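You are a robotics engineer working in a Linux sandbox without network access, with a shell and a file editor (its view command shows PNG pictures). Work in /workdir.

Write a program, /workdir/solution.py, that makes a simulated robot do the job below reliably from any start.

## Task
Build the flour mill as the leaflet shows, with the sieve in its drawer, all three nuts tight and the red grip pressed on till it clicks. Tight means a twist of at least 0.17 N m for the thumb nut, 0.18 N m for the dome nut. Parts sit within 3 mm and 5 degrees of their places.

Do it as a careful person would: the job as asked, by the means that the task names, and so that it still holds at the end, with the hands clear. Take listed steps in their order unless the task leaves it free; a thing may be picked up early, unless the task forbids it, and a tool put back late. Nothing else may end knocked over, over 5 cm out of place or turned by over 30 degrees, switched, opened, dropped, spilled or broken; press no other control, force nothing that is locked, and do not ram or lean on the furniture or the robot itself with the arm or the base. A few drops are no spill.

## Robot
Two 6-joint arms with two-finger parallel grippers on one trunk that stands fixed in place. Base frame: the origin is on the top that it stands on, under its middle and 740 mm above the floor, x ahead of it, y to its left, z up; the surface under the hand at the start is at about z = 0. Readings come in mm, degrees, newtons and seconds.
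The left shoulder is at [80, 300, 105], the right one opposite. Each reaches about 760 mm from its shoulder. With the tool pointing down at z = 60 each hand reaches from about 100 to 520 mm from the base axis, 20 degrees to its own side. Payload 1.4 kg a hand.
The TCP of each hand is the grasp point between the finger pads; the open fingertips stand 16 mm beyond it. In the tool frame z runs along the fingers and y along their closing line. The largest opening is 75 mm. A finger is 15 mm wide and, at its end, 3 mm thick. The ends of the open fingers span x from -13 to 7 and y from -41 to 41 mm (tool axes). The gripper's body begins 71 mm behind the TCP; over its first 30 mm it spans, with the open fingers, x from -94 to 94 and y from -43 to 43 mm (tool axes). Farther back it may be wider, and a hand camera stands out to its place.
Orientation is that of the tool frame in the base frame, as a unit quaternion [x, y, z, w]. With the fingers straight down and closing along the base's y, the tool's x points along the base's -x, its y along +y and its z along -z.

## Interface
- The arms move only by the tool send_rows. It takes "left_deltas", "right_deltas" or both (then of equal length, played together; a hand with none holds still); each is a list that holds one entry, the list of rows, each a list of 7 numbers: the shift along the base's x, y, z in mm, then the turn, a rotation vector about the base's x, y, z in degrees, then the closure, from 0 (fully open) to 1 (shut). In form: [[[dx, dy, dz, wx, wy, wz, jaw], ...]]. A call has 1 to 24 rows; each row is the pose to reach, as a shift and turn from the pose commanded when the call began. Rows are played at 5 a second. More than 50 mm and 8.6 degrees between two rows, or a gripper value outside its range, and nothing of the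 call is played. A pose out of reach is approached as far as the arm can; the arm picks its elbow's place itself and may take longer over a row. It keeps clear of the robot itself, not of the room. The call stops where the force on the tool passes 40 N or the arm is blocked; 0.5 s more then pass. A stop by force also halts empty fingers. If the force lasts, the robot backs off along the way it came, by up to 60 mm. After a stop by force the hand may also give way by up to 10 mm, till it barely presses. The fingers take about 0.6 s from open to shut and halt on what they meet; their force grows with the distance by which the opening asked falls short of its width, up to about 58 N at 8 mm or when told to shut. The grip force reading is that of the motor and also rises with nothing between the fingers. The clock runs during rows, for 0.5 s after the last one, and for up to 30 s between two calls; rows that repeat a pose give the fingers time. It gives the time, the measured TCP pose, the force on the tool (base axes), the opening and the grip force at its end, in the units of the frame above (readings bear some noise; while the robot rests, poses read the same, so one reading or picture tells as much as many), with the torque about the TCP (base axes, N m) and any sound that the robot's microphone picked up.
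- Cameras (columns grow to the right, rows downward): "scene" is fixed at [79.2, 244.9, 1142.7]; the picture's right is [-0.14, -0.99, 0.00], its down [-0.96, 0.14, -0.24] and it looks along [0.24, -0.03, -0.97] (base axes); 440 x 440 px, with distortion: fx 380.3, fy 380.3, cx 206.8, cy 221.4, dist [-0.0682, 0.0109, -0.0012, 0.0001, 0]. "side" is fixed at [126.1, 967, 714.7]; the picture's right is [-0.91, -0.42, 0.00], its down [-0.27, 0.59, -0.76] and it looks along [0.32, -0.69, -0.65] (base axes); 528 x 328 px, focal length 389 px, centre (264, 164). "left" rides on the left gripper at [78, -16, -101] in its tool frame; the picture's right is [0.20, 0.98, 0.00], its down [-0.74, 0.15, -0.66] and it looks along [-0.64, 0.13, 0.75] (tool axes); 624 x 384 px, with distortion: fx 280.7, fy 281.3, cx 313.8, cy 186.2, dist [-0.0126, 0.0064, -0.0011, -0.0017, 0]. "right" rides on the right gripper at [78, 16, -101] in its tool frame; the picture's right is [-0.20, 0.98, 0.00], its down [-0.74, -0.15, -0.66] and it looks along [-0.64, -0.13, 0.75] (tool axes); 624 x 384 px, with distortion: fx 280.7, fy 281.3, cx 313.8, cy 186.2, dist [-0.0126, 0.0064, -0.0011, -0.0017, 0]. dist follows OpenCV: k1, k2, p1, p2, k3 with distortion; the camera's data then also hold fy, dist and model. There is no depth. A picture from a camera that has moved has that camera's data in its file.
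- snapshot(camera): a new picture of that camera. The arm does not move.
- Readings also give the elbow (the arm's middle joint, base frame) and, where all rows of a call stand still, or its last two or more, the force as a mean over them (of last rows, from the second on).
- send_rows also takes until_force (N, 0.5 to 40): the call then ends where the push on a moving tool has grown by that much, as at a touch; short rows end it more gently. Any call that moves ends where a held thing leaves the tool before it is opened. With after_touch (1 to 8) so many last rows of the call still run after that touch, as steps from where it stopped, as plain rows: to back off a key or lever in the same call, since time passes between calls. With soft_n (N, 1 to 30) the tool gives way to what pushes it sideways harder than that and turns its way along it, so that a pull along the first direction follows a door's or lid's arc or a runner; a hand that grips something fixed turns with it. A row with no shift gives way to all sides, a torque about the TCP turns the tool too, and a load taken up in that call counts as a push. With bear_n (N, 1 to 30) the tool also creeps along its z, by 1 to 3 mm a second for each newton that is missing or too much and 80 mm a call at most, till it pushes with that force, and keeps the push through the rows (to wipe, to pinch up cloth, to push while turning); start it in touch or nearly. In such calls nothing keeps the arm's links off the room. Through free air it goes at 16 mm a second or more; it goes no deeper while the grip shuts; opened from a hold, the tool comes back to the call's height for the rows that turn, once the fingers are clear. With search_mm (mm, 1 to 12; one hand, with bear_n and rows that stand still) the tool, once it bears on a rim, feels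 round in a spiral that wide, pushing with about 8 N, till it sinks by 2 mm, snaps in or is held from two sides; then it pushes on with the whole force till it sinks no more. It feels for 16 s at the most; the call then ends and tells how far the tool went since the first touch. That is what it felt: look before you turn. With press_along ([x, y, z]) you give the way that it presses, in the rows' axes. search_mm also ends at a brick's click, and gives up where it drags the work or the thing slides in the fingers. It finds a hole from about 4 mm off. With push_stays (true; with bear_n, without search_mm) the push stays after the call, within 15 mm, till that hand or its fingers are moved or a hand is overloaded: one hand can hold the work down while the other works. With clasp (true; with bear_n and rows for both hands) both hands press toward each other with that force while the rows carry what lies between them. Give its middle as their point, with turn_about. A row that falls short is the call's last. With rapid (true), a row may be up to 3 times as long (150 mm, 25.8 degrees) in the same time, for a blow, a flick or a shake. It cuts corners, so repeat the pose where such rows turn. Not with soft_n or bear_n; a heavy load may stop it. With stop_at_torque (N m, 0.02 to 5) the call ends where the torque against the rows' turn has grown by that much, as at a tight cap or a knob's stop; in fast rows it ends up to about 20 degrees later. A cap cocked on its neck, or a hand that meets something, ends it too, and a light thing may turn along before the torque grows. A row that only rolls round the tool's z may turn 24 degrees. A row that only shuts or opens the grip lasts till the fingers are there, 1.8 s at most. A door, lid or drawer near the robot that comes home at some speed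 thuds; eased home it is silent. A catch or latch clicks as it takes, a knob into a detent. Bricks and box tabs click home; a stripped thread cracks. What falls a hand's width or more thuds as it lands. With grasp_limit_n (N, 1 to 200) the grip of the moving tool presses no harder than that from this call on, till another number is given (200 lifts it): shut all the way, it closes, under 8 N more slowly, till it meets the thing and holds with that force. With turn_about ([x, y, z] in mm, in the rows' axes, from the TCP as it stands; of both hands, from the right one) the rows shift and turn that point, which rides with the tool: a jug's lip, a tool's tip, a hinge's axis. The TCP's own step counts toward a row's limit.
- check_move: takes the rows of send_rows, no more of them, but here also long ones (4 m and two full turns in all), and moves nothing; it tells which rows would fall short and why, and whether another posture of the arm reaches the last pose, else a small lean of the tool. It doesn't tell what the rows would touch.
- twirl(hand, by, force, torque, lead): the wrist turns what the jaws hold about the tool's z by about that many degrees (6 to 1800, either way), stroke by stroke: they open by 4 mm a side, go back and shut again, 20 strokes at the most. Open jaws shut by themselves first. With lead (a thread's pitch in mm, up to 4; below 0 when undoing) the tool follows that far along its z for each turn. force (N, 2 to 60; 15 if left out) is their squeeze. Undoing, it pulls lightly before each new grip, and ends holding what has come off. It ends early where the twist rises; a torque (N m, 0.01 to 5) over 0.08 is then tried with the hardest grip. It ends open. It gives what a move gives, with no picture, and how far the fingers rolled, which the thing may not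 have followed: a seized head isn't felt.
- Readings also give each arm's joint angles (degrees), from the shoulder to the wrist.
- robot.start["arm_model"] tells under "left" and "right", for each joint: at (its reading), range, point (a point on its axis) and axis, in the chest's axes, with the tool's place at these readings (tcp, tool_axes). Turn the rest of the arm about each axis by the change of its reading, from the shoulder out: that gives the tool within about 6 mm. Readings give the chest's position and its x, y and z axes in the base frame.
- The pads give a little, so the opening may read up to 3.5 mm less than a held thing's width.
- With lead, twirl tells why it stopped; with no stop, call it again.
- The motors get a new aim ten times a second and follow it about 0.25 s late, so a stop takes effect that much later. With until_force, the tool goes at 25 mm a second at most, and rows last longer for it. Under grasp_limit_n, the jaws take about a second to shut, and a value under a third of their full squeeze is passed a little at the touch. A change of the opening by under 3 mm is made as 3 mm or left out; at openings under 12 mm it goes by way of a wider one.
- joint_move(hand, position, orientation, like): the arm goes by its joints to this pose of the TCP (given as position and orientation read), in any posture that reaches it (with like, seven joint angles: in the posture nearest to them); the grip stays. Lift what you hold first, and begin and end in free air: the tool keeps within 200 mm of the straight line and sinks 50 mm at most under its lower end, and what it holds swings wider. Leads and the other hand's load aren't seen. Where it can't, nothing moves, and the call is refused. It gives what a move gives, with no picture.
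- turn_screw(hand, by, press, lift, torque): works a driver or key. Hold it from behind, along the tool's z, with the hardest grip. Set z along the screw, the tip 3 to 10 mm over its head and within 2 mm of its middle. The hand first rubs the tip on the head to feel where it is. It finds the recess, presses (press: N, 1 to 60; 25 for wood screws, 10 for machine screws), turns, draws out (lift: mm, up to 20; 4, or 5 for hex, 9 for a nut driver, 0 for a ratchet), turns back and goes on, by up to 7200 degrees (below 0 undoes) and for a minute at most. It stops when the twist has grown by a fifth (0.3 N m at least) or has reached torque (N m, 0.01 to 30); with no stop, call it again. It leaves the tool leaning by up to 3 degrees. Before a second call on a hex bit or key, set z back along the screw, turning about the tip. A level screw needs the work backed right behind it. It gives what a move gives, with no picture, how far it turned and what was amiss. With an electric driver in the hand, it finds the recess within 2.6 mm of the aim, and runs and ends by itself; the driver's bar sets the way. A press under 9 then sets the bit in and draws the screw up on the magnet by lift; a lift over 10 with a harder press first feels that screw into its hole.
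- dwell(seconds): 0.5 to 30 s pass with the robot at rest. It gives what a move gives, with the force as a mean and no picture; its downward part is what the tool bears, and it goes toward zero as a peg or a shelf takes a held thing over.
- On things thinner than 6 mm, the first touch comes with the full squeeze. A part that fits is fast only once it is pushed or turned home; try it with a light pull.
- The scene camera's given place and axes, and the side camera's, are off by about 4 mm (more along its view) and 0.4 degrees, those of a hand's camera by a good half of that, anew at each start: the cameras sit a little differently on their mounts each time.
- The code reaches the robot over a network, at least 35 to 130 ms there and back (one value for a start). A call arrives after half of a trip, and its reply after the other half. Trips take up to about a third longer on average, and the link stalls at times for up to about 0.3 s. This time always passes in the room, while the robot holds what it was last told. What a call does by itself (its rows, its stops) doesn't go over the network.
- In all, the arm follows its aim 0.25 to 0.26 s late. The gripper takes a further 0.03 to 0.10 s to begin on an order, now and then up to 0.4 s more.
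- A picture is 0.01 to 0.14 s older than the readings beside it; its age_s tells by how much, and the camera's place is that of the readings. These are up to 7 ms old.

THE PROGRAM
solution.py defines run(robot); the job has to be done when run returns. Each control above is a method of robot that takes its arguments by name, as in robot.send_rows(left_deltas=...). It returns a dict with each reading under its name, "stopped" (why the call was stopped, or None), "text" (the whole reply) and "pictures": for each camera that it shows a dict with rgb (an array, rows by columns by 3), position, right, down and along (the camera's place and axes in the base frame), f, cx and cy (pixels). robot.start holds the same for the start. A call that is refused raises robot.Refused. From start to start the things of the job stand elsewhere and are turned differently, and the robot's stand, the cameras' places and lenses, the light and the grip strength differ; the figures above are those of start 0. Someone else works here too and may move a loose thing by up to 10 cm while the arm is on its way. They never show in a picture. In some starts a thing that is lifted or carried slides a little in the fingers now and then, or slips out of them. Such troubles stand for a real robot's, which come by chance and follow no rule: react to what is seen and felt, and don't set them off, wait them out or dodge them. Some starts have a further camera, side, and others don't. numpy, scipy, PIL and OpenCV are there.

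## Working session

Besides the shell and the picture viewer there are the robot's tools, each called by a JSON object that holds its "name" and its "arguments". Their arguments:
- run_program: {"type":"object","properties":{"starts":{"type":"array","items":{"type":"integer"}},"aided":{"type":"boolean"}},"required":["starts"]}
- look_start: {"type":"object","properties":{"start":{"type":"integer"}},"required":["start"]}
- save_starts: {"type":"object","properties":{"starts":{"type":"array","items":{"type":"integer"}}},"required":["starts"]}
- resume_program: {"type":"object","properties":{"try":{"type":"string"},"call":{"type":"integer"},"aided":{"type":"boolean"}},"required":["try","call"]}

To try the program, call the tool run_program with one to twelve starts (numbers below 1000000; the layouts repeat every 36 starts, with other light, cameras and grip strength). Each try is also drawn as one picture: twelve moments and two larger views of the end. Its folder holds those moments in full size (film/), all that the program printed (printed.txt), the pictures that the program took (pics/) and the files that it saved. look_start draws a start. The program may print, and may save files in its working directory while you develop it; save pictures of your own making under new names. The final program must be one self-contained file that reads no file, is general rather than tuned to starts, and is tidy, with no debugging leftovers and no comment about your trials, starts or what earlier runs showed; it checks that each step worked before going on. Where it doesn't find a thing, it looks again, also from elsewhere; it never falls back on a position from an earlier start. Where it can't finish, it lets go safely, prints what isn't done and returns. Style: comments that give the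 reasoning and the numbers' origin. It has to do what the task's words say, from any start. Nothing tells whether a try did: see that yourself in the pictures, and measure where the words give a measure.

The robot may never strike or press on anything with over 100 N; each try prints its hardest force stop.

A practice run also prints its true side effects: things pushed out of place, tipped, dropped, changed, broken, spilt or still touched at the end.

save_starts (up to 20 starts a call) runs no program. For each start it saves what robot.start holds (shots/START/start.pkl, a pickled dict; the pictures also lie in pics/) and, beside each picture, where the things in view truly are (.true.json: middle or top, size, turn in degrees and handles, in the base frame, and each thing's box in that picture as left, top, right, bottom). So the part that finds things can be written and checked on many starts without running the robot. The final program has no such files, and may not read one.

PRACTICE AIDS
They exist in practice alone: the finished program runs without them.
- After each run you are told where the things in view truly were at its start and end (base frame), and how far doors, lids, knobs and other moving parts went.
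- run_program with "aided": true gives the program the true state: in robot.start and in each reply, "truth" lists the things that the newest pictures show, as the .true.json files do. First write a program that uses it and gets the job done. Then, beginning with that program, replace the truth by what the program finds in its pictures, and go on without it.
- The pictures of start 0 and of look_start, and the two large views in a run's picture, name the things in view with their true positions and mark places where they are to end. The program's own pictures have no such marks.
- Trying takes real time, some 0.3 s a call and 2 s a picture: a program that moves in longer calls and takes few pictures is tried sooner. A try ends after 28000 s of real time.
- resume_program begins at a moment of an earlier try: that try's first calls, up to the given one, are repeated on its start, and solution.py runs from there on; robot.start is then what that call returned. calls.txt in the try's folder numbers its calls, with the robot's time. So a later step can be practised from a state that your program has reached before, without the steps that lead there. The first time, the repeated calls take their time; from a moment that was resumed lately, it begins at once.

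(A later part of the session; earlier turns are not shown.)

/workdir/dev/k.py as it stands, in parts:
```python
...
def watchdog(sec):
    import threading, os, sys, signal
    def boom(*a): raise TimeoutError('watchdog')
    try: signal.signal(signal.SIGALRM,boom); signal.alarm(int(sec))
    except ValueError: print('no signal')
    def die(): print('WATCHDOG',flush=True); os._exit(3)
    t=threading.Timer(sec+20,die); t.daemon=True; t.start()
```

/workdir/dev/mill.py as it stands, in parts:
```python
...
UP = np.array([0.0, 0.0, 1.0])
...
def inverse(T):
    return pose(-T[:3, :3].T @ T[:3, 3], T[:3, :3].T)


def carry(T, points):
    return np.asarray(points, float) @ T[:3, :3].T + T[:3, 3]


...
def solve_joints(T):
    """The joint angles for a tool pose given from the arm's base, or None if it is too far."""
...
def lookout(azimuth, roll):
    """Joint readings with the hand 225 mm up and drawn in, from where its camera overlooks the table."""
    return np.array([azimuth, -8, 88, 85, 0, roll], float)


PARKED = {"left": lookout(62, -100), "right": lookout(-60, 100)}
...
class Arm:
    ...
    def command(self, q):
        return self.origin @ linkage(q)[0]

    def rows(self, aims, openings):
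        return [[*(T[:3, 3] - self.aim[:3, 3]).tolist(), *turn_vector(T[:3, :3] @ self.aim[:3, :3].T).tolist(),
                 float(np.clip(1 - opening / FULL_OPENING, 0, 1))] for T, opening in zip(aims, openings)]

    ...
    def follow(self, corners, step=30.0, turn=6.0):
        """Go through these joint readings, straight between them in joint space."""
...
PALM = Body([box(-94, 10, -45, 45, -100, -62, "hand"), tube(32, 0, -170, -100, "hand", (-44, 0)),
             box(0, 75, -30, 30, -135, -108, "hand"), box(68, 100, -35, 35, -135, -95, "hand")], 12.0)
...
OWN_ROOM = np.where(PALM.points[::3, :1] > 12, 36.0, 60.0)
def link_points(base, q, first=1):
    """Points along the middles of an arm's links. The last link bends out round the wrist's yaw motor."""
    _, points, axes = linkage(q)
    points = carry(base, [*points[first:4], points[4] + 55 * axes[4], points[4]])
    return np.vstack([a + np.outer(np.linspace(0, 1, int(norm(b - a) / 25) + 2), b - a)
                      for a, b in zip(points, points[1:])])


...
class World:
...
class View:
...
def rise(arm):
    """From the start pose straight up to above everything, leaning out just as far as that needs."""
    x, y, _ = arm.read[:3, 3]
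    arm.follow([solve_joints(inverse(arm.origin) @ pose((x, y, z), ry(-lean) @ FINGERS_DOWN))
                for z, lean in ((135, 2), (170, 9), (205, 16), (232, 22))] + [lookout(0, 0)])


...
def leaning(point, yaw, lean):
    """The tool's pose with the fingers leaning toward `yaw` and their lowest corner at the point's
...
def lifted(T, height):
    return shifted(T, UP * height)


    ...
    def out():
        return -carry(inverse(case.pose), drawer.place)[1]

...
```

```bash
cd /workdir; cat src/p50_arm.py src/p90_site.py src/p95_run.py
```

```text
# ----------------------------------------------------------------------------
# Moving an arm. Poses here are true poses as far as the belief knows them;
# they are turned into the robot's own terms only when rows are sent.
# ----------------------------------------------------------------------------


class Trouble(Exception):
    """A step did not work; it may be tried again."""


class Lost(Trouble):
    """A thing is not where it was believed to be."""

    def __init__(self, thing, how="is not where it was"):
        super().__init__(f"the {thing.kind} {how}")
        self.thing = thing


STIFFNESS = np.radians([80, 80, 80, 10, 10, 10])  # N m a degree, from pressing on the table
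WEIGHTS = {"ring": 2.7, "drawer": 1.7, "crank": 1.2, "hopper": 1.0, "shaft": 1.0}  # N, as the arm feels them
SLACK = np.array([0.6, 0.6, 0.6, 0.17, 0.17, 0.17])  # what the arm's error model leaves unexplained


def lookout(azimuth, roll):
    """Joint readings with the hand 225 mm up and drawn in, from where its camera overlooks the table."""
    return np.array([azimuth, -8, 88, 85, 0, roll], float)


PARKED = {"left": lookout(62, -100), "right": lookout(-60, 100)}


def straining(q, point, force):
    """Joint aims so far beyond q that a point of the tool, if it is stopped, bears with just this force.
    Aiming along the force instead would push sideways too, as the wrist gives more than the arm."""
    tool, points, axes = linkage(q)
    torques = np.cross(axes, carry(tool, point) - points) @ force / 1000
    return np.clip(q + torques / STIFFNESS, JOINT_LOW, JOINT_HIGH)


def read_pose(reply, side):
    return pose(reply[side + "_position"], Rotation.from_quat(reply[side + "_orientation"]).as_matrix())


class Arm:
    def __init__(self, world, side):
        self.world, self.side, belief = world, side, world.belief
        start = world.robot.start
        self.origin = pose(ARM_BASE[side])
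        self.aim = self.read = read_pose(start, side)  # commanded and measured pose, in the robot's terms
        self.base = Frame(belief, None, self.origin, [5, 5, 5, 1, 1, 0.3])
        self.joints = Joints(belief, self.base)
        self.joints.set(solve_joints(inverse(self.origin) @ self.read))
        self.tool = Frame(belief, self.joints, np.eye(4), SLACK)
        self.mount = inverse(self.read) @ Picture(start["pictures"][side]).reported
        self.eye = Frame(belief, self.tool, self.mount, [1.4, 1.4, 3.2, 0.2, 0.2, 0.2])
        self.opening = self.width = float(start[side + "_gripper_width"])  # asked and measured
        self.force, self.torque = np.zeros(3), np.zeros(3)
        self.held, self.clasp = None, 0.0  # the thing in the fingers and their width on it

    @property
    def pose(self):
        return self.tool.pose

    def note(self, read):
        """Take in a new reading. The farther the arm went, the less the old slack tells of the new."""
        q = solve_joints(inverse(self.origin) @ read)
        if q is None:
            return
        way = norm(q - self.joints.read)
        self.read = read
        self.joints.set(q)
        if way > 0.1:
            keep, cov, rows = math.exp(-way / 20), self.world.belief.cov, self.tool.rows
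            cov[rows, :] *= keep
            cov[:, rows] *= keep
            self.tool.local = nudged(np.eye(4), keep * difference(self.tool.local, np.eye(4)))
            self.tool.loosen(SLACK * math.sqrt(1 - keep * keep))
            self.joints.loosen([0.004 * math.sqrt(way)] * 6 + [0] * 6)

    def joints_for(self, T):
        """The joint readings at which the tool truly stands at T; None where it can't."""
        q = solve_joints(inverse(self.base.pose) @ T @ inverse(self.tool.local))
        return None if q is None else 2 * q - self.joints.truly(q - self.joints.errors[:6]) - self.joints.errors[:6]

    def load(self):
        return [(body_of(t.kind), inverse(self.pose) @ t.pose) for t in self.world.things if t.rides_on(self.tool)]

    def keeps_level(self):
        return len(self.load()) > 1

    def radial(self, place):
        return bearing(place - self.origin[:3, 3])

    def command(self, q):
        return self.origin @ linkage(q)[0]

    def rows(self, aims, openings):
        return [[*(T[:3, 3] - self.aim[:3, 3]).tolist(), *turn_vector(T[:3, :3] @ self.aim[:3, :3].T).tolist(),
                 float(np.clip(1 - opening / FULL_OPENING, 0, 1))] for T, opening in zip(aims, openings)]

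    def send(self, aims, openings=None, **options):
        """Play rows; returns why they stopped early, if they did."""
        openings = openings or [self.opening] * len(aims)
        for i in range(0, len(aims), 24):
            part = slice(i, i + 24)
            reply = self.world.call("send_rows", **{self.side + "_deltas": [self.rows(aims[part], openings[part])]},
                                    **options)
            stopped = reply["stopped"] or next((key for key in reply if "out of reach" in key), None)
            self.aim, self.opening = aims[part][-1], openings[part][-1]
            if stopped:
                self.aim = self.read  # a stop sets the robot's command to where the tool is
            if self.held and self.opening == 0 and self.width < self.clasp - max(1.0, self.clasp / 3):
                thing, self.held = self.held, None
                thing.hand_to(None)
                thing.known = False
                raise Lost(thing, "has slipped out of the fingers")
            if stopped:
                return stopped
        return None

    def grip(self, opening, **options):
        self.send([self.aim], [opening], **options)
        return self.width

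    def release(self, play):
        """Open by so much a side. First the strain is taken off the arm, or the freed hand would spring."""
        self.held = None
        self.glide(self.read, 6)
        self.grip(opened(self.width, play))

    def follow(self, corners, step=30.0, turn=6.0):
        """Go through these joint readings, straight between them in joint space."""
        way = [solve_joints(inverse(self.origin) @ self.aim)]
        for goal in corners:
            probe = [self.command(q) for q in np.linspace(way[-1], goal, 9)]
            moves = np.array([difference(b, a) for a, b in zip(probe, probe[1:])])
            n = int(8.3 * max(norm(moves[:, :3], axis=1).max() / step, norm(moves[:, 3:], axis=1).max() / turn)) + 1
            way += list(np.linspace(way[-1], goal, n + 1)[1:])
        # Stretched out, the soft arm swings with a period of about a second: it is eased in and out.
        n = len(way) - 1
        marks = np.unique(np.r_[0.4, np.arange(1, n), n - np.array([1.45, 0.6, 0.3, 0.1, 0])].clip(0.4))
        aims = [self.command(np.array([np.interp(mark, range(n + 1), q) for q in np.transpose(way)])) for mark in marks]
        return self.send(aims + aims[-1:])

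    def go(self, goal):
        """To these joint readings, round whatever is in the way."""
        pace = (30, 6) if self.held else (45, 8)
        stopped = self.follow(map(self.laden, Space(self).route(goal, self.world.random)), *pace)
        if stopped:
            raise Trouble(f"the {self.side} arm was stopped on its way: {stopped}")

    def travel(self, T):
        self.go(self.reachable(T))

    def park(self):
        if norm(self.joints.read - PARKED[self.side]) > 8:
            self.go(PARKED[self.side])

    def reachable(self, T):
        q = self.joints_for(T)
        if joint_room(q) < 0.3:
            raise Trouble("out of reach")
        return q

    def aim_for(self, T):
        return self.command(self.reachable(T))

    def laden(self, q):
        """The joint aims that bring the arm to q in spite of its load's weight."""
        if not self.held:
            return q
        middle = carry(self.held.local, body_of(self.held.kind).middle)
        return straining(q, middle, UP * WEIGHTS.get(self.held.kind, 0.0))

    def strain(self):
        """How far the command lies beyond the tool, but for what the load's weight explains."""
        return (self.aim - self.command(self.laden(self.joints.read)))[:3, 3]

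    def line_to(self, aim, step, start=None):
        start = self.aim if start is None else start
        move = difference(aim, start)
        n = int(max(norm(move[:3]) / step, norm(move[3:]) / 4.0)) + 1
        return [between(start, aim, k / n) for k in range(1, n + 1)]

    def move(self, T, step=15.0, **options):
        """Straight to the true pose T."""
        return self.glide(self.command(self.laden(self.reachable(T))), step, **options)

    def withdraw(self, height):
        """Up from where the fingers are; at the end of the arm's reach also back along them."""
        back = -unit(self.pose[:3, 2] * (1, 1, 0))
        for share, slope in itertools.product((1.0, 0.6, 0.3), (0.0, 0.4, 1.0)):
            T = shifted(self.pose, (UP + back * slope) * height * share)
            if joint_room(self.joints_for(T)) > 0.5:
                return self.move(T)
        return None

    def push(self, T, step=15.0, **options):
        """Move the command by as much as the tool is short of T, keeping the lag that friction gives."""
        want = self.aim_for(T)
        aim = pose(self.aim[:3, 3] + want[:3, 3] - self.read[:3, 3],
                   want[:3, :3] @ self.read[:3, :3].T @ self.aim[:3, :3])
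        return self.glide(aim, step, **options)

    def pressing(self, aim, point, force):
        q = solve_joints(inverse(self.origin) @ aim)
        if q is None:
            raise Trouble("out of reach")
        return self.command(straining(q, point, force))

    def glide(self, aim, step, **options):
        aims = self.line_to(aim, step)
        return self.send(aims + aims[-1:], **options)


def between(T0, T1, t):
    return nudged(T0, difference(T1, T0) * t)
# ----------------------------------------------------------------------------
# The building site. The case is slid to where the arms reach all of the work,
# and loose parts are taken out of its way and out of the drawer's lane.
# ----------------------------------------------------------------------------

LANE = Body([box(-64, 64, -235, -75, 0, 60, "lane")], 12.0)
MILL = Body(SHAPES["case"][:2] + [box(-68, 68, -44, 44, DECK, ROD_TOP, "mill"), box(-62, 62, -90, 62, 0, 62, "mill"),
                                  tube(14, 0, ROD_TOP, 212, "mill")], 10.0)
# The case's turn against the building arm's line of sight. The bridge can be put on only with the rods
# within 55 degrees of that line, and the hand with the ring passes a rod only beyond 30 degrees.
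FACINGS = {218: 0, 322: 0, 142: 1.5, 38: 2.5}


def on_the_way(T, goal, shift, turn):
    """The case's pose with these shares of the shift and of the turn to the goal done."""
    return upright(*(T + shift * (goal - T))[:2, 3], 0, yaw_of(T) + turn * wrap(yaw_of(goal) - yaw_of(T)))


def sweep(T, goal):
    """Poses that cover the case's way; its turn lags, as the fingers slip."""
    steps = int(max(norm((goal - T)[:2, 3]) / 25, abs(wrap(yaw_of(goal) - yaw_of(T))) / 12)) + 1
    return [on_the_way(T, goal, min(1.0, k / steps * lead), k / steps)
            for k in range(1, steps + 1) for lead in (1.0, 1.6)]


def site_cost(world, T):
    """What the arms' reach says of building the mill at T."""
    far, across = (norm((T - arm.origin)[:2, 3]) for arm in (world.builder, world.helper))
    facing = yaw_of(T) - world.builder.radial(T[:3, 3])
    off, cost = min((abs(wrap(facing - best)), cost) for best, cost in FACINGS.items())
    if not (290 < far < 450 and across < 770 and T[0, 3] > 270 and 30 < abs(wrap(facing, 180)) < 57):
        return math.inf
    return cost + max(0, off - 8) ** 2 / 25 + (max(0, 315 - far, far - 415, (across - 680) / 2) / 15) ** 2


def plan_site(world):
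    """The best pose for the case, and the loose things that are in the way there."""
    case, drawer = world.the("case"), world.the("drawer")
    start = case.pose
    loose = world.loose()
    fixed = [(body_of(t.kind), t.pose) for t in world.all("leaflet") + world.all("rack") if t.known]
    bodies = [(body_of(t.kind), t.pose) for t in loose] + fixed + world.obstacles + world.clutter
    outlines = [np.unique(p[p[:, 2] < 80, :2].round(), axis=0) for p in (carry(T, b.points) for b, T in bodies)]
    owner = np.repeat(np.minimum(np.arange(len(bodies)), len(loose)), [len(points) for points in outlines])
    points = np.vstack(outlines)
    near = norm(points - start[:2, 3], axis=1) < 440
    points, owner = points[near], owner[near]

    def gaps(T, middle, half):
        """Of each outline point from a rectangle in the frame T."""
        return (np.abs((points - T[:2, 3]) @ T[:2, :2] - middle) - half).max(1)

    least = np.minimum(8, gaps(start, 0, 75) - 2)
    goals = [(0, start)]
    for dx, dy in itertools.product(range(-160, 161, 16), repeat=2):
        x, y = start[:2, 3] + (dx, dy)
        radial = world.builder.radial(np.array([x, y, 0]))
        for yaw in [yaw_of(start)] + [radial + facing + off for facing in FACINGS for off in (0, 7, -7)]:
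            goals.append((4 + math.hypot(dx, dy) / 40 + abs(wrap(yaw - yaw_of(start))) / 40, upright(x, y, 0, yaw)))
    blockers = {}

    def extra(n):
        T = goals[n][1]
        in_lane = owner[gaps(T, (0, -152), (62, 77)) < (8 if n else 4)]
        if len(loose) in in_lane:
            return math.inf
        swept = [owner[gaps(on, 0, 75) < least] for on in sweep(start, T)] if n else []
        blocking = set(np.concatenate([in_lane[in_lane != loose.index(drawer)], *swept]))
        if len(loose) in blocking:
            return math.inf
        blockers[n] = [loose[k] for k in sorted(blocking)]
        return sum(3 + body_of(thing.kind).reach / 30 for thing in blockers[n])

    def lane_cost(n):
        space = Space(world.builder, [case, drawer, *blockers[n]], [(body_of("case"), goals[n][1])], alone=True)
        return cheapest([(g.cost, g) for g in grasps("drawer")], lambda g: plan_lane(space, goals[n][1], g))[0]

    choices = [(cost + site_cost(world, T), n) for n, (cost, T) in enumerate(goals)]
    choices = sorted((cost + extra(n), n) for cost, n in choices if cost < math.inf)
    cost, n = cheapest(choices[:60], lane_cost)
    if n is None:
        raise Trouble("no place to build the mill")
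    world.note("site", round(cost, 1), start[:2, 3], round(yaw_of(start)), "to", goals[n][1][:2, 3], round(yaw_of(goals[n][1])), [t.kind for t in blockers[n]])
    return goals[n][1] if n else None, blockers[n]


def drag_case(arm, goal, sense):
    """The case weighs more than a hand may lift, so the hand only takes half of the weight, which
    halves the friction. It is turned in that sense till the fingers have slipped too far round, or
    toward their edges: if they slid off under this strain, the hand would spring away."""
    world, case, level = arm.world, arm.held, arm.aim[2, 3]
    first = carry(case.local, UP * BEARING_TOP)
    arm.glide(lifted(arm.aim, 26), 10)  # the arm gives about 0.45 N for each mm
    for _ in range(10):
        miss, turn = (goal - case.pose)[:3, 3] * (1, 1, 0), wrap(yaw_of(goal) - yaw_of(case.pose))
        slip = sense * wrap(yaw_of(inverse(case.pose) @ arm.pose), 180)
        creep = norm(carry(case.local, UP * BEARING_TOP) - first)
        world.note("case", miss, round(creep, 1), round(turn), round(slip))
        n, centre = int(max(norm(miss) / 8, abs(turn) / 3)) + 1, carry(arm.read, case.local[:3, 3])
        aims = [shifted(turned(arm.aim, UP * turn * k / n, centre), miss * k / n) for k in range(1, min(n, 11) + 1)]
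        aims = list(itertools.takewhile(lambda T: joint_room(solve_joints(inverse(arm.origin) @ T)) > 2, aims))
        if norm(miss) < 8 and abs(turn) < 3 or slip > 30 or creep > 5 or not aims:
            break
        arm.send(aims + aims[-1:])
        case.loosen(pose_spread((3, 3, 1.5), (2, 2, 2 + min(abs(turn), 33) / 4), UP * BEARING_TOP))
        if not world.look(arm, case):
            break
    arm.glide(pose((*arm.read[:2, 3], level), arm.read[:3, :3]), 10)


def shift_case(world, goal):
    """Slide the case toward the goal pose, as far as one grasp allows."""
    case = world.the("case")
    sense = np.sign(wrap(yaw_of(goal) - yaw_of(case.pose)))

    def reach(space, grasp):
        """The share of the way that the hand can go; it has to turn a third more than the case."""
        for share in np.linspace(0, 1.3, 14):
            T = on_the_way(case.pose, goal, min(share, 1), share) @ grasp.pose
            cost, qs = joint_cost(space.arm, [T, lifted(T, 30)])
            if cost == math.inf or space.gap(qs[0], FULL_OPENING) < 4:
                return share - 0.1
        return 1.3

    def way(arm):
        space = Space(arm, [case], alone=True)
        shares = [(reach(space, g), g) for g in grasps("case")]
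        # The slip should bring the rod toward the middle between the fingers.
        choices = [(14 - 10 * share + sense * wrap(yaw_of(g.pose), 180) / 24, g) for share, g in shares if share > 0]
        cost, _, choice = best_pick(space, "case", case.pose, choices)
        return cost + 2 * (arm is not world.builder), arm, choice and choice[1]

    _, arm, grasp = min(map(way, world.arms.values()), key=lambda choice: choice[0])
    if grasp is None:
        raise Trouble("neither hand gets at the case")
    world.other(arm).park()
    reach_for(arm, case, grasp, 0, (25, 10))
    shut_on(arm, case, grasp)
    with contextlib.suppress(Lost):  # if the fingers slip off, the case just stays where it has got to
        drag_case(arm, goal, sense)
    lay(case, case.pose, 6 if arm.held else 18, 8)
    case.known = True
    arm.release(FULL_OPENING)
    seen = world.look(arm, case)
    arm.withdraw(60)
    if not world.look(arm, case) and not seen:
        raise Lost(case)


def hemmed_in(world, site):
    """The parts that can be taken up now, but not once the mill stands there."""
    def takeable(thing, mill):
        for any_lean, arm in itertools.product((False, True), world.arms.values()):
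            space = Space(arm, [world.the("case"), *world.loose()], [mill], alone=True)
            if any(plan_pick(space, thing.kind, thing.pose, grasp)[0] < 6
                   for grasp in sorted(grasps(thing.kind, any_lean), key=lambda g: g.cost)):
                return True
        return False

    return [thing for thing in world.loose() if thing.kind != "drawer" and norm(thing.place - site[:3, 3]) < 260
            and not fallen(thing) and not takeable(thing, (MILL, site)) and takeable(thing, (body_of("case"), world.the("case").pose))]


def make_site(world):
    case, moved = world.the("case"), set()
    for _ in range(24):
        goal, blockers = plan_site(world)
        site = case.pose if goal is None else goal
        blockers = blockers or [thing for thing in hemmed_in(world, site) if thing not in moved]
        if blockers:
            thing, way = blockers[0], [] if goal is None else [(body_of("case"), T) for T in sweep(case.pose, goal)]
            wanted = easy_grasps(thing)
            if thing.kind == "drawer":
                space = Space(world.builder, [case, *blockers], alone=True)
                wanted = [grasp for grasp in grasps("drawer") if plan_lane(space, site, grasp) < 4]
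            relay(world, thing, wanted, way + [(LANE, site)] * (thing.kind != "drawer"))
            moved.add(thing)
        elif goal is not None:
            shift_case(world, goal)
        else:
            return
    raise Trouble("the case does not get to its place")
# ----------------------------------------------------------------------------
# The job.
# ----------------------------------------------------------------------------


ATTEMPTS = 9


def steps(world):
    """The leaflet's steps in their order, as (what it is, how it is done)."""
    part = functools.partial
    yield "finding the parts", survey
    yield "the sieve", part(fit_part, thing=world.the("sieve"), seat=SIEVE_SEAT)
    yield "the drawer", fit_drawer
    unused = list(world.things)
    for seat in STACK[:STACK.index(CRANK_SEAT)]:
        thing = next(t for t in unused if t.kind == seat.kind)
        unused.remove(thing)
        yield f"the {seat.kind}", part(fit_part, thing=thing, seat=seat)
        if seat.pitch:
            yield f"tightening the {seat.kind}", part(tighten_thumb_nut, nut=thing, seat=seat)
    yield "the crank", fit_crank
    yield "the dome nut", part(fit_part, thing=world.the("dome nut"), seat=DOME_SEAT)
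    yield "tightening the dome nut", tighten_dome_nut
    yield "pointing the crank", point_crank
    yield "the grip", fit_grip
    yield "pointing the crank again", point_crank


def recover(world, trouble):
    """Get the empty hands clear, and find again what was lost."""
    for arm in world.arms.values():
        if not arm.held and norm(arm.joints.read - PARKED[arm.side]) > 8:
            with contextlib.suppress(Trouble):
                arm.release(6)
                arm.withdraw(45)
    if isinstance(trouble, Lost):
        thing = trouble.thing
        thing.missed.append(thing.place)
        if thing.parent is None or thing.parent.kind == "rack":
            if not search(world, thing):
                show(world, thing, True)


def insist(world, step):
    """Do a step, trying again where it goes wrong."""
    for attempt in range(ATTEMPTS):
        world.attempt = attempt
        try:
            return step(world)
        except Trouble as trouble:
            if attempt == ATTEMPTS - 1:
                raise
            print(f"Trying again: {trouble}.")
            world.note("TROUBLE", trouble)
            with contextlib.suppress(Trouble):
                recover(world, trouble)


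def run(robot):
    world = World(robot)
    todo = list(steps(world))
    try:
        while todo:
            insist(world, todo[0][1])
            del todo[0]
        print("The mill is built.")
    except Trouble as trouble:
        print(f"Giving up: {trouble}. Not done: {', '.join(name for name, _ in todo)}.")
    for arm in world.arms.values():
        with contextlib.suppress(Trouble):
            if arm.held:
                set_aside(arm)
        with contextlib.suppress(Trouble):
            arm.park()
```

```bash
cd /workdir; cat dev/x_self2.py; cat dev/go.py; cat dev/build.py; ls dev tmp | head -120; grep -n "tight and" -B28 -A14 src/p85_screw.py; grep -n "bridge" src/p80_fit.py; grep -n "^Seat\|^STACK\|gates" -A1 src/p80_fit.py
```

```text
from h import *
def parts(arm,other,q):
    T=arm.origin@linkage(q)[0]; links=link_points(arm.origin,q); hand=carry(T,PALM.points)
    return dict(q=q,oq=other.joints.read.copy(),side=arm.side)
def rows_to(arm,qs):
    way=list(np.linspace(arm.joints.read,qs[-1],11)[1:])+qs[-2::-1]
    return arm.rows([arm.command(q) for q in way],[40]*len(way))
def run(robot):
    watchdog(900)
    w=World(robot); rng=np.random.default_rng(1); out=[]
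    for a in w.arms.values(): rise(a)
    for a in w.arms.values(): a.follow([PARKED[a.side]])
    L,R=w.builder,w.helper; t0=time.time()
    for park in (PARKED['right'],np.array([-60,15,60,85,0,100.]),np.array([0,-30,95,85,0,0.])):
        R.follow([park]); n=0
        for k in range(30000):
            if n>=150: break
            r=rng.uniform(76,125); az=rng.uniform(-30,90); p=R.origin[:3,3]*(1,1,0)+heading(az)*r+UP*2
            yaw,lean=rng.uniform(0,360),rng.uniform(-35,45)
            T=leaning(p,yaw,lean); qs=[solve_joints(inverse(L.origin)@lifted(T,h)) for h in (0,15,35,60)]
            if min(map(joint_room,qs))<2: continue
            own=np.vstack([R.origin[:3,3]-np.outer((0,35,70),UP),link_points(R.origin,R.joints.read)[:9]])
            g=min((cdist(carry(lifted(T,h),PALM.points[::3]),own)-OWN_ROOM).min() for h in (0,35))
            if not -15<g<25: continue
            rep=robot.check_move(left_deltas=[rows_to(L,qs)]); n+=1
            out.append(dict(g=g,qs=qs,oq=R.joints.read.copy(),p=p,yaw=yaw,lean=lean,text=rep['text'],keys=list(rep),side='left'))
        print(len(out),time.time()-t0)
    R.follow([PARKED['right']]); n=0
    for k in range(30000):   # near the mast and the left foot, right hand
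        if n>=150: break
        p=np.array([rng.uniform(10,150),rng.uniform(-120,240),2])
        if norm(p[:2])<75 or norm(p[:2]-(60,300))<76: continue
        yaw,lean=rng.uniform(0,360),rng.uniform(-35,45)
        T=leaning(p,yaw,lean); qs=[solve_joints(inverse(R.origin)@lifted(T,h)) for h in (0,15,35,60)]
        if min(map(joint_room,qs))<2: continue
        sp=Space(R); g=min(sp.gap(q,40,(),40,tips=False) for q in qs[:3])
        if not -8<g<25: continue
        rep=robot.check_move(right_deltas=[rows_to(R,qs)]); n+=1
        out.append(dict(g=g,qs=qs,oq=L.joints.read.copy(),p=p,yaw=yaw,lean=lean,text=rep['text'],keys=list(rep),side='right'))
    print(len(out),time.time()-t0,robot.dwell(seconds=0.5)['time'])
    pickle.dump(out,open('self.pkl','wb'))
"""dev runner: the real steps, with logs and checkpoints"""
from h import *
import h
def truths(w,kinds=None):
    L=[(tpose(t),t) for t in getattr(w.robot,'truth',[]) or []]
    case=[T for (k,T),t in L if k=='case']
    if case: w.true_case=case[0]
    C=getattr(w,'true_case',None); out=[]
    for (k,T),t in L:
        if k in SHAPES and (kinds is None or k in kinds):
            if C is not None and k!='case' and norm((T-C)[:2,3])<100: D=inverse(C)@T; out.append(f"{k} rel({D[0,3]:.0f},{D[1,3]:.0f},{t['foot_top_z'][0]:.0f}) y{yaw_of(D):.0f} t{t.get('tilt')}")
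            elif kinds: out.append(f"{k} at {t['centre']} y{t['yaw']} t{t.get('tilt')}")
    return '; '.join(out)
_insist=insist
def run(robot,ck=None,stop=None):
    watchdog(3000)
    if ck:
        N[0],(w,i)=pickle.load(open(ck,'rb')); w.robot=Tap(robot)
        for t in w.things: t.solids=SHAPES[t.kind]
        for s,a in w.arms.items(): a.note(read_pose(robot.start,s))
    else: w=World(Tap(robot)); i=0
    todo=list(steps(w))
    def note(self,*a):
        if a[0] in('offer','\nview'): return
        log('  *',*a)
        if a[0]=='TROUBLE': log('    in',' '.join(f'{f.name}' for f in traceback.extract_tb(a[1].__traceback__)[1:]),'| truth:',truths(w,[getattr(a[1],'thing',w.things[0]).kind]))
    World.note=note
    try:
        for i in range(i,len(todo)):
            name,step=todo[i]; log(f'=== {i} {name}'); c0=time.process_time()
            insist(w,step)
            kind=[k for k in SHAPES if name.endswith(k)]
            log(f"--- done {name} t={w.robot.last['time']:.0f} cpu {time.process_time()-c0:.0f} | {truths(w,kind+['case'])}")
            checkpoint((w,i+1),w,f'{i+1:02d}')
            if stop is not None and i>=stop: break
        else: log('BUILT')
    except Trouble as e: log('GAVE UP',e,'in',' '.join(f.name for f in traceback.extract_tb(e.__traceback__)[1:]))
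    except Exception: log('CRASH',traceback.format_exc())
    else:
        for a in w.arms.values():
            with contextlib.suppress(Trouble): a.park()
    w.robot.snapshot(camera='scene'); log('END',truths(w),f"t={w.robot.last['time']:.0f} cpu {time.process_time():.0f} real {time.time()-T0:.0f}")
"""concatenate src/p*.py -> dev/mill.py (library for dev) ; with 'final' also -> solution.py"""
import glob,sys
s='\n\n'.join(open(f).read().rstrip()+'\n' for f in sorted(glob.glob('/workdir/src/p*.py')))
open('/workdir/dev/mill.py','w').write(s)
if 'final' in sys.argv: open('/workdir/solution.py','w').write(s)
dev:
__pycache__
all36.sh
ba0.py
ba1.py
brief.sh
build.py
cal.py
ck.py
col0.py
dbg.py
det.py
draw.py
drop.py
ed.py
err.py
err2.py
err3.py
fake.py
fing.py
fv.py
gather.py
go.py
h.py
hard.py
k.py
kin0.py
last.sh
lg.sh
mill.py
mo.py
null.py
p10_old.py
picks.py
prof.py
prop.py
shape.py
short.py
sum.sh
t1.py
t2.py
upto.py
wv.py
x1.py
x_self.py
x_self2.py

tmp:
D.pkl
a.png
a.py
all_a.txt
all_b.txt
b.png
ba.pkl
c0.txt
c1.txt
c32.py
cal
cov.py
cr.pkl
cr.py
cr2.py
d0.txt
d1.txt
d2.txt
d24.py
d32.txt
dbg.pkl
dbg24.pkl
depth.py
e1.py
e2.py
e24.py
e3.py
eyes.pkl
f0.txt
f1.txt
f2.txt
f25.txt
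f32.txt
feas.py
feas0.pkl
feas1.pkl
kb.py
lay.py
lay36.pkl
leaf.py
m.png
m0.png
m1.png
m2.png
m25.png
mem.py
mem.txt
mont.py
null0.pkl
null1.pkl
nullplot.py
o1.txt
o2.txt
off.py
orth.py
p.prof
picture_old.txt
plan1.pkl
plan1.py
prof
prof.out
prof24.py
prop0.pkl
prop1.pkl
propshow.py
q.py
q1.py
q2.py
q3.py
r1.py
snap
t.py
97-    stroke = spanner.first - spanner.last
98-    arm.world.note("stroke", round(180 - lean_of(spanner.grasp)), spanner.first, spanner.last)
99-
100-    def sink(turn):
101-        nut.turns += turn / 360
102-        nut.local = lifted(nut.local, -turn / 360 * seat.pitch)
103-        nut.loosen([0, 0, 0.25, 0, 0, 0])
104-
105-    spanner.approach()
106-    for n in range(int(16 * 360 / stroke)):
107-        if n % 3 == 0 or n % 2 == 0 and nut.local[2, 3] - seat.z < 2.2:
108-            spanner.line_up()
109-        left = nut.local[2, 3] - seat.z
110-        arm.world.note("left", round(left, 2))
111-        if attend:
112-            attend(left)
113-        # Pictures give the height to 2 mm, and counting the turns to one; near the seat, go by feel.
114-        if left > 2.2 and nut.turns < seat.thread / seat.pitch - 1.4:
115-            spanner.spin_down(6 if n < 3 else 0)  # some 3 N of push, till the thread has caught
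116-            sink(stroke)
117-            continue
118-        turn, snug = spanner.twist(stroke, SNUG)
119-        arm.world.note("twist", round(turn), snug)
120-        sink(turn)
121-        for _ in range(3 if snug else 0):
122-            spanner.twist(FINGER_TIGHT)
123-            turn, tight = spanner.twist(20, TIGHT)
124-            arm.world.note("check", round(turn), tight)
125:            if tight and turn < 14:
126-                return spanner
127-    raise Trouble(f"the {nut.kind} does not get tight")
128-
129-
130-def tighten_thumb_nut(world, nut, seat):
131-    world.helper.park()
132-    screw_down(world.builder, nut, seat)
133-    world.builder.withdraw(30)
23:    Seat("bridge", 146, (SHAFT_TOP, ROD_TOP)),
8:Seat = collections.namedtuple("Seat", "kind z gates x y on drop thread pitch", defaults=(0, 0, "case", 0, 0, 0))
9-SHAFT_FOOT = 64.8
--
17:STACK = [
18-    Seat("shaft", SHAFT_FOOT, (BEARING_TOP,)),
--
40:    T, top = base @ seated(seat, 0, seat.thread), seat.gates[0] - seat.z - seat.thread + 16
41-    heights = np.r_[np.arange(top, seat.drop + 8, -16), np.arange(seat.drop, -1, -2 if seat.drop < 30 else -4)]
--
92:    if SHAFT_TOP in seat.gates:  # the shaft leans by up to a degree in the play of its bearing
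93-        shaft.put(base, seated(STACK[0]), [0.2, 0.2, 0.3, 0.7, 0.7, 0])
--
145:    if not threaded(world, thing, seat, seat.gates[0]):
146:        measured = seat is SIEVE_SEAT and peek(arm, goal(seat.gates[0] + 16, None), base)
147:        arm.travel(goal(seat.gates[0] + 16, None))
148-        if not look(*guides) and not measured:
--
152:        settle(arm, goal(seat.gates[0] + 10, seat.gates[0]), thing.local[:3, 3], 4, 5, tries=2)
153:    entered = all(map(enter, seat.gates))
154:    if entered and descend(end + 1, seat.gates[-1]):
155:        short = (goal(end, seat.gates[-1]) - arm.pose)[2, 3]
156-        arm.glide(lifted(arm.aim, short - (0 if release else 3)), 3)
--
158:        world.note("end", difference(thing.pose, place(end, seat.gates[-1])))
159:        off = norm((thing.pose - place(end, seat.gates[-1]))[:2, 3])
160:        if off < (8 if thing.kind in ROUND else 4.5) and (seat is not SIEVE_SEAT or past(seat.gates[-1])):
161-            return
--
165:    arm.move(goal(seat.gates[0] + 16, None), step=8)
166-    thing.loosen([1, 1, 1, 3, 3, 1])
--
193:            play = 1.2 if seat.gates == (SHAFT_TOP,) else 0.4
194-            thing.put(base, rest, [play, play, 1.2, 0.7, 0.7, 0 if thing.kind in ROUND else 1.0])
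--
198:    for height in (10, max(25, seat.gates[0] - left[2, 3])):
199-        arm.withdraw(height)
--
220:    if threaded(world, thing, seat, seat.gates[0]):  # an earlier attempt has left it part way down
221-        if not arm:
--
236:        if lost.thing is not thing or not threaded(world, thing, seat, seat.gates[0] + 20):
237-            raise  # else it may only have slid down to where it belongs
```

```bash
cd /workdir; cat > dev/x_self3.py <<'E'
from h import *
def rows_to(arm,qs):
    way=list(np.linspace(arm.joints.read,qs[-1],11)[1:])+qs[-2::-1]
    return arm.rows([arm.command(q) for q in way],[40]*len(way))
def run(robot):
    watchdog(400)
    w=World(robot); rng=np.random.default_rng(1); out=[]
    for a in w.arms.values(): rise(a)
    for a in w.arms.values(): a.follow([PARKED[a.side]])
    L,R=w.builder,w.helper; t0=time.time()
    R.follow([lookout(10,0)])
    p=np.array([141,-281,2.2])
    for arm in (R,L):
      if arm is L: R.follow([PARKED['right']])
      c=[]
      for yaw,lean in itertools.product(range(0,360,10),range(-45,61,5)):
        T=leaning(p,yaw,lean); qs=[solve_joints(inverse(arm.origin)@lifted(T,h)) for h in (0,15,35)]
        if min(map(joint_room,qs))<1: continue
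        if carry(T,PALM.points)[:,2].min()<3: continue
        own=np.vstack([R.origin[:3,3]-np.outer((0,35,70),UP),link_points(R.origin,qs[0] if arm is R else R.joints.read)[:9]])
        g=(cdist(carry(T,PALM.points[::3]),own)-OWN_ROOM).min()
        c.append((-g,yaw,lean,qs))
      c.sort(key=lambda x:x[0]); print(arm.side,len(c))
      for g,yaw,lean,qs in c[:130]:
        rep=robot.check_move(**{arm.side+'_deltas':[rows_to(arm,qs)]})
        out.append(dict(g=-g,qs=qs,yaw=yaw,lean=lean,text=rep['text'],side=arm.side))
    pickle.dump(out,open('self.pkl','wb'))
E
cat > solution.py <<'E'
import sys; sys.path.insert(0,'/workdir/dev')
import x_self3
def run(robot): x_self3.run(robot)
E
sed -n 1,175p src/p80_fit.py
```

```text
# ----------------------------------------------------------------------------
# Lowering parts into their places.
# ----------------------------------------------------------------------------

# A seat: the height of a part's foot when it is home and its place there, in the frame of what it goes
# on; the heights at which that foot meets something that it has to slip over or into; how far above
# the seat it may be let go; and for a nut how far it has to be screwed down, and the thread's pitch.
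Seat = collections.namedtuple("Seat", "kind z gates x y on drop thread pitch", defaults=(0, 0, "case", 0, 0, 0))
SHAFT_FOOT = 64.8
SHAFT_TOP, SHOULDER_TOP = SHAFT_FOOT + SHAFT_LENGTH, SHAFT_FOOT + 103
SIEVE_SEAT = Seat("sieve", 24, (46,), y=-8.5, on="drawer", drop=14)
CRANK_SEAT = Seat("crank", SHOULDER_TOP + 9, (SHAFT_TOP,))
DOME_SEAT = Seat("dome nut", SHOULDER_TOP + 20, (SHAFT_TOP,), thread=8, pitch=1.25)
GRIP_SEAT = Seat("grip", 9, (CRANK_PIN_TOP,), x=CRANK_PIN_X, on="crank", thread=2)
DROOP = pose(UP, ry(8))  # till it is clamped, the crank's weight tips it in the play of its hole
NUT_SEATS = [Seat("thumb nut", 156, (ROD_TOP,), x=x, thread=6, pitch=1.0) for x in (ROD_X, -ROD_X)]
STACK = [
    Seat("shaft", SHAFT_FOOT, (BEARING_TOP,)),
    Seat("cone", 86.8, (SHAFT_TOP, SHOULDER_TOP), drop=32),
    Seat("ring", DECK, (SHAFT_TOP, 81.3), drop=2),
    Seat("hopper", 94, (SHAFT_TOP, 102)),
    *(Seat("pillar", DECK, (ROD_TOP,), x=x, drop=16) for x in (ROD_X, -ROD_X)),
    Seat("bridge", 146, (SHAFT_TOP, ROD_TOP)),
    *NUT_SEATS,
    Seat("bush", 147, (SHAFT_TOP, SHOULDER_TOP, 156)),
    Seat("spacer", SHOULDER_TOP, (SHAFT_TOP,)),
    CRANK_SEAT, DOME_SEAT, GRIP_SEAT,
]


def seated(seat, spin=0.0, above=0.0):
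    return upright(seat.x, seat.y, seat.z + above, spin)


def plan_put(space, seat, base, grasp, turns):
    """The cost of lowering a part with this grasp onto a base at that pose, at the best of the
    (cost, spin) turns; then that spin and the height of letting go."""
    if seat is CRANK_SEAT and abs(grasp.pose[0, 3]) > CRANK_PIN_X / 2:  # held by its pin, it sags
        return math.inf, None, None
    T, top = base @ seated(seat, 0, seat.thread), seat.gates[0] - seat.z - seat.thread + 16
    heights = np.r_[np.arange(top, seat.drop + 8, -16), np.arange(seat.drop, -1, -2 if seat.drop < 30 else -4)]
    choices = [(cost + joint_cost(space.arm, [lifted(T @ spun(spin) @ grasp.pose, h) for h in (top, 0)])[0], spin)
               for cost, spin in turns]
    lowest, leeway = {}, space.arm.world.leeway + 3 * bool(space.arm.held)  # a grasp never turns out quite as planned

    def extra(spin):
        best, least = math.inf, 15.0
        for h in heights:
            # Seated, the fingertips are close over the part below: judge from 3 mm higher.
            q = space.arm.joints_for(lifted(T @ spun(spin) @ grasp.pose, h + 3))
            least = min(least, space.gap(q, opened(grasp.width, 3)) + leeway if q is not None else 0)
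            if gap_cost(least) == math.inf:
                break
            if h <= seat.drop and gap_cost(least) + h / 6 < best:
                best, lowest[spin] = gap_cost(least) + h / 6, h
        return best

    cost, spin = cheapest(choices, extra)
    return cost, spin, lowest.get(spin)


def feel_in(arm, point, along, width, twist=0.0):
    """Bear on with this light force and sweep a spiral across it: a part goes in where it passes its hole.
    The joints' friction takes up the first 3 mm or so of the spiral's radius."""
    centre, about = arm.aim, carry(arm.aim, point)
    across = np.linalg.svd(along[None])[2][1:]
    aims = []
    for k in range(int(22 * width)):
        aim = turned(centre, UP * twist * math.sin(k / 2), about)
        aims.append(arm.pressing(shifted(aim, heading(45 * k)[:2] @ across * (1.5 + k / 4)), point, along))
    arm.send([between(centre, aims[0], 0.5), *aims, arm.pressing(centre, point, along)])


def peek(arm, over, base):
    """The sieve hides the drawer when the hand is at that pose, so the drawer is measured from aside."""
    space, aside = Space(arm), unit((over @ arm.held.local - over)[:3, 3] * (1, 1, 0))
    for height, shift in itertools.product((0, 30, 65), (80, 55)):
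        q = arm.joints_for(shifted(over, aside * shift + UP * height))
        if joint_room(q) > 2 and space.gap(q, arm.width, arm.load()) > 8:
            arm.go(q)
            if not arm.world.look(arm, base, extra=3) and not base.misses(base.place):
                raise Lost(base)
            return True
    return False


def lower(arm, thing, seat, spin, release):
    """Thread the held part down to its seat, or to so far above it."""
    world = arm.world
    base, shaft = world.the(seat.on), world.the("shaft")
    end, guides = seat.z + seat.thread + release, [base]
    if SHAFT_TOP in seat.gates:  # the shaft leans by up to a degree in the play of its bearing
        shaft.put(base, seated(STACK[0]), [0.2, 0.2, 0.3, 0.7, 0.7, 0])
        guides.append(shaft)

    def place(z, gate):
        T = base.pose @ upright(seat.x, seat.y, z, spin)
        return pose(carry(shaft.pose, UP * (z - SHAFT_FOOT)), T[:3, :3]) if gate in (SHAFT_TOP, SHOULDER_TOP) else T

    def goal(z, gate):
        return place(z, gate) @ inverse(thing.local)

    def look(*wanted):
        thing.loosen([0.1, 0.1, 0.1, 0.3, 0.3, 0.2])
        world.look(arm, thing, *wanted)
        return any(world.seen[guide] is not False for guide in wanted)

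    def past(gate):
        """A part that stands on the rim sinks by 2 or 3 mm too, as the fingers and the wrist give."""
        return threaded(world, thing, seat, max(gate - 6, (gate + end) / 2 - 0.5))

    def enter(gate):
        for attempt in range(3):
            if past(gate):
                return True
            if attempt:
                arm.move(goal(gate + 6, gate), step=6)
            elif not descend(gate + 5, gate):
                return False
            look(*guides[:1 + (gate == SHAFT_TOP)])
            # A picture is least sure along its line of sight, so further attempts aim nearer and farther.
            aside = unit((thing.pose - arm.eye.pose)[:3, 3] * (1, 1, 0)) * (0, 1.0, -1.0)[attempt]
            settle(arm, shifted(goal(gate + 2.5, gate), aside), thing.local[:3, 3], 0.6, 1.5)
            world.note("aligned", difference(thing.pose, place(gate, gate)))
            over, sunk = arm.aim, lifted(arm.aim, -4.5 - min(9, gate - end + 2))
            arm.glide(sunk, 1.5)
            world.note("sank to", difference(thing.pose, place(gate, gate)))
            if not past(gate):
                arm.send(arm.line_to(over, 5) + arm.line_to(lifted(over, -3), 1.5, over))  # the rim has led it aside
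                feel_in(arm, thing.local[:3, 3], -3 * UP, 1 + attempt / 3, 0 if thing.kind in ROUND else 2)
                arm.glide(sunk, 2)
                world.note("felt", difference(thing.pose, place(gate, gate)))
        return past(gate)

    def descend(z, gate):
        """Step by step, since the joints' friction would set off a stop by force that is fine enough.
        If something is in the way, the soft arm bears on it with about half a newton for each mm."""
        for _ in range(10):
            height = carry(inverse(base.pose), thing.place)[2]
            if height < z + 2 or arm.strain()[2] < -12:
                break
            arm.push(goal(max(z, height - 20), gate), step=7)
        return threaded(world, thing, seat, z + 4.5)

    if not threaded(world, thing, seat, seat.gates[0]):
        measured = seat is SIEVE_SEAT and peek(arm, goal(seat.gates[0] + 16, None), base)
        arm.travel(goal(seat.gates[0] + 16, None))
        if not look(*guides) and not measured:
            arm.tool.loosen(3 * SLACK)
            if not look(*guides) and not base.misses(base.place):
                raise Lost(base)
        settle(arm, goal(seat.gates[0] + 10, seat.gates[0]), thing.local[:3, 3], 4, 5, tries=2)
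    entered = all(map(enter, seat.gates))
    if entered and descend(end + 1, seat.gates[-1]):
        short = (goal(end, seat.gates[-1]) - arm.pose)[2, 3]
        arm.glide(lifted(arm.aim, short - (0 if release else 3)), 3)
        look(base)
        world.note("end", difference(thing.pose, place(end, seat.gates[-1])))
        off = norm((thing.pose - place(end, seat.gates[-1]))[:2, 3])
        if off < (8 if thing.kind in ROUND else 4.5) and (seat is not SIEVE_SEAT or past(seat.gates[-1])):
            return
    elif entered and seat.drop and world.leeway:  # it binds in the fingers again; let go, it slides down by itself
        return
    arm.move(lifted(arm.pose, 10), step=5)
    arm.move(goal(seat.gates[0] + 16, None), step=8)
    thing.loosen([1, 1, 1, 3, 3, 1])
    arm.tool.loosen(2 * SLACK)
    raise Trouble(f"the {thing.kind} does not go on")


def threaded(world, thing, seat, below):
    """Is the part over its seat, with its foot below that height?"""
    T = inverse(world.the(seat.on).pose) @ thing.pose
    x, y, z = T[:3, 3]
    if thing.kind in TWO_FOLD:  # such a wide part may be down at one end only
```

{"name": "run_program", "arguments": {"starts": [15], "aided": true}}

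```text
start 15: the program ran to its end; ended at 35 s after 173 calls; force stops 0; side effects: none; picture: runs/053_start15/film.png
truly, at the start (base frame, mm): mill case middle [338.0, 54.0, 85.0], turned 64.0 degrees; flour drawer middle [260.0, 240.0, 24.0], turned -88.0 degrees; flour sieve middle [460.0, 215.0, 10.0], turned -90.0 degrees; mill shaft middle [475.0, -136.0, 72.0], turned -100.0 degrees; grinding cone middle [164.0, -26.0, 13.0], turned 163.0 degrees; grinding ring middle [243.0, -136.0, 14.0], turned 80.0 degrees; mill hopper middle [477.0, -278.0, 23.0], turned -16.0 degrees; pillar middle [364.0, -117.0, 41.0], turned -100.0 degrees; pillar middle [420.0, -126.0, 41.0], turned -100.0 degrees; bridge bar middle [313.0, 349.0, 5.0], turned -14.0 degrees; bearing bush middle [180.0, 79.0, 9.0], turned -1.0 degrees; copper spacer middle [158.0, 132.0, 5.0], turned 164.0 degrees; crank middle [473.0, 295.0, 12.0], turned -7.0 degrees; thumb nut middle [165.0, -185.0, 6.0], turned -167.0 degrees; thumb nut middle [141.0, -281.0, 6.0], turned 106.0 degrees; dome nut middle [572.0, -290.0, 12.0], turned 84.0 degrees
truly, at the end (base frame, mm): mill case middle [338.0, 54.0, 85.0], turned 64.0 degrees; flour drawer middle [260.0, 240.0, 24.0], turned -88.0 degrees; flour sieve middle [460.0, 215.0, 10.0], turned -90.0 degrees; mill shaft middle [475.0, -136.0, 72.0], turned -100.0 degrees; grinding cone middle [164.0, -26.0, 13.0], turned 163.0 degrees; grinding ring middle [243.0, -136.0, 14.0], turned 80.0 degrees; mill hopper middle [477.0, -278.0, 23.0], turned -16.0 degrees; pillar middle [364.0, -117.0, 41.0], turned -100.0 degrees; pillar middle [420.0, -126.0, 41.0], turned -100.0 degrees; bridge bar middle [313.0, 349.0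, 5.0], turned -14.0 degrees; bearing bush middle [180.0, 79.0, 9.0], turned -1.0 degrees; copper spacer middle [158.0, 132.0, 5.0], turned 164.0 degrees; crank middle [473.0, 295.0, 12.0], turned -7.0 degrees; thumb nut middle [165.0, -185.0, 6.0], turned -167.0 degrees; thumb nut middle [141.0, -281.0, 6.0], turned 106.0 degrees; dome nut middle [572.0, -290.0, 12.0], turned 84.0 degrees
right 420
left 37
```

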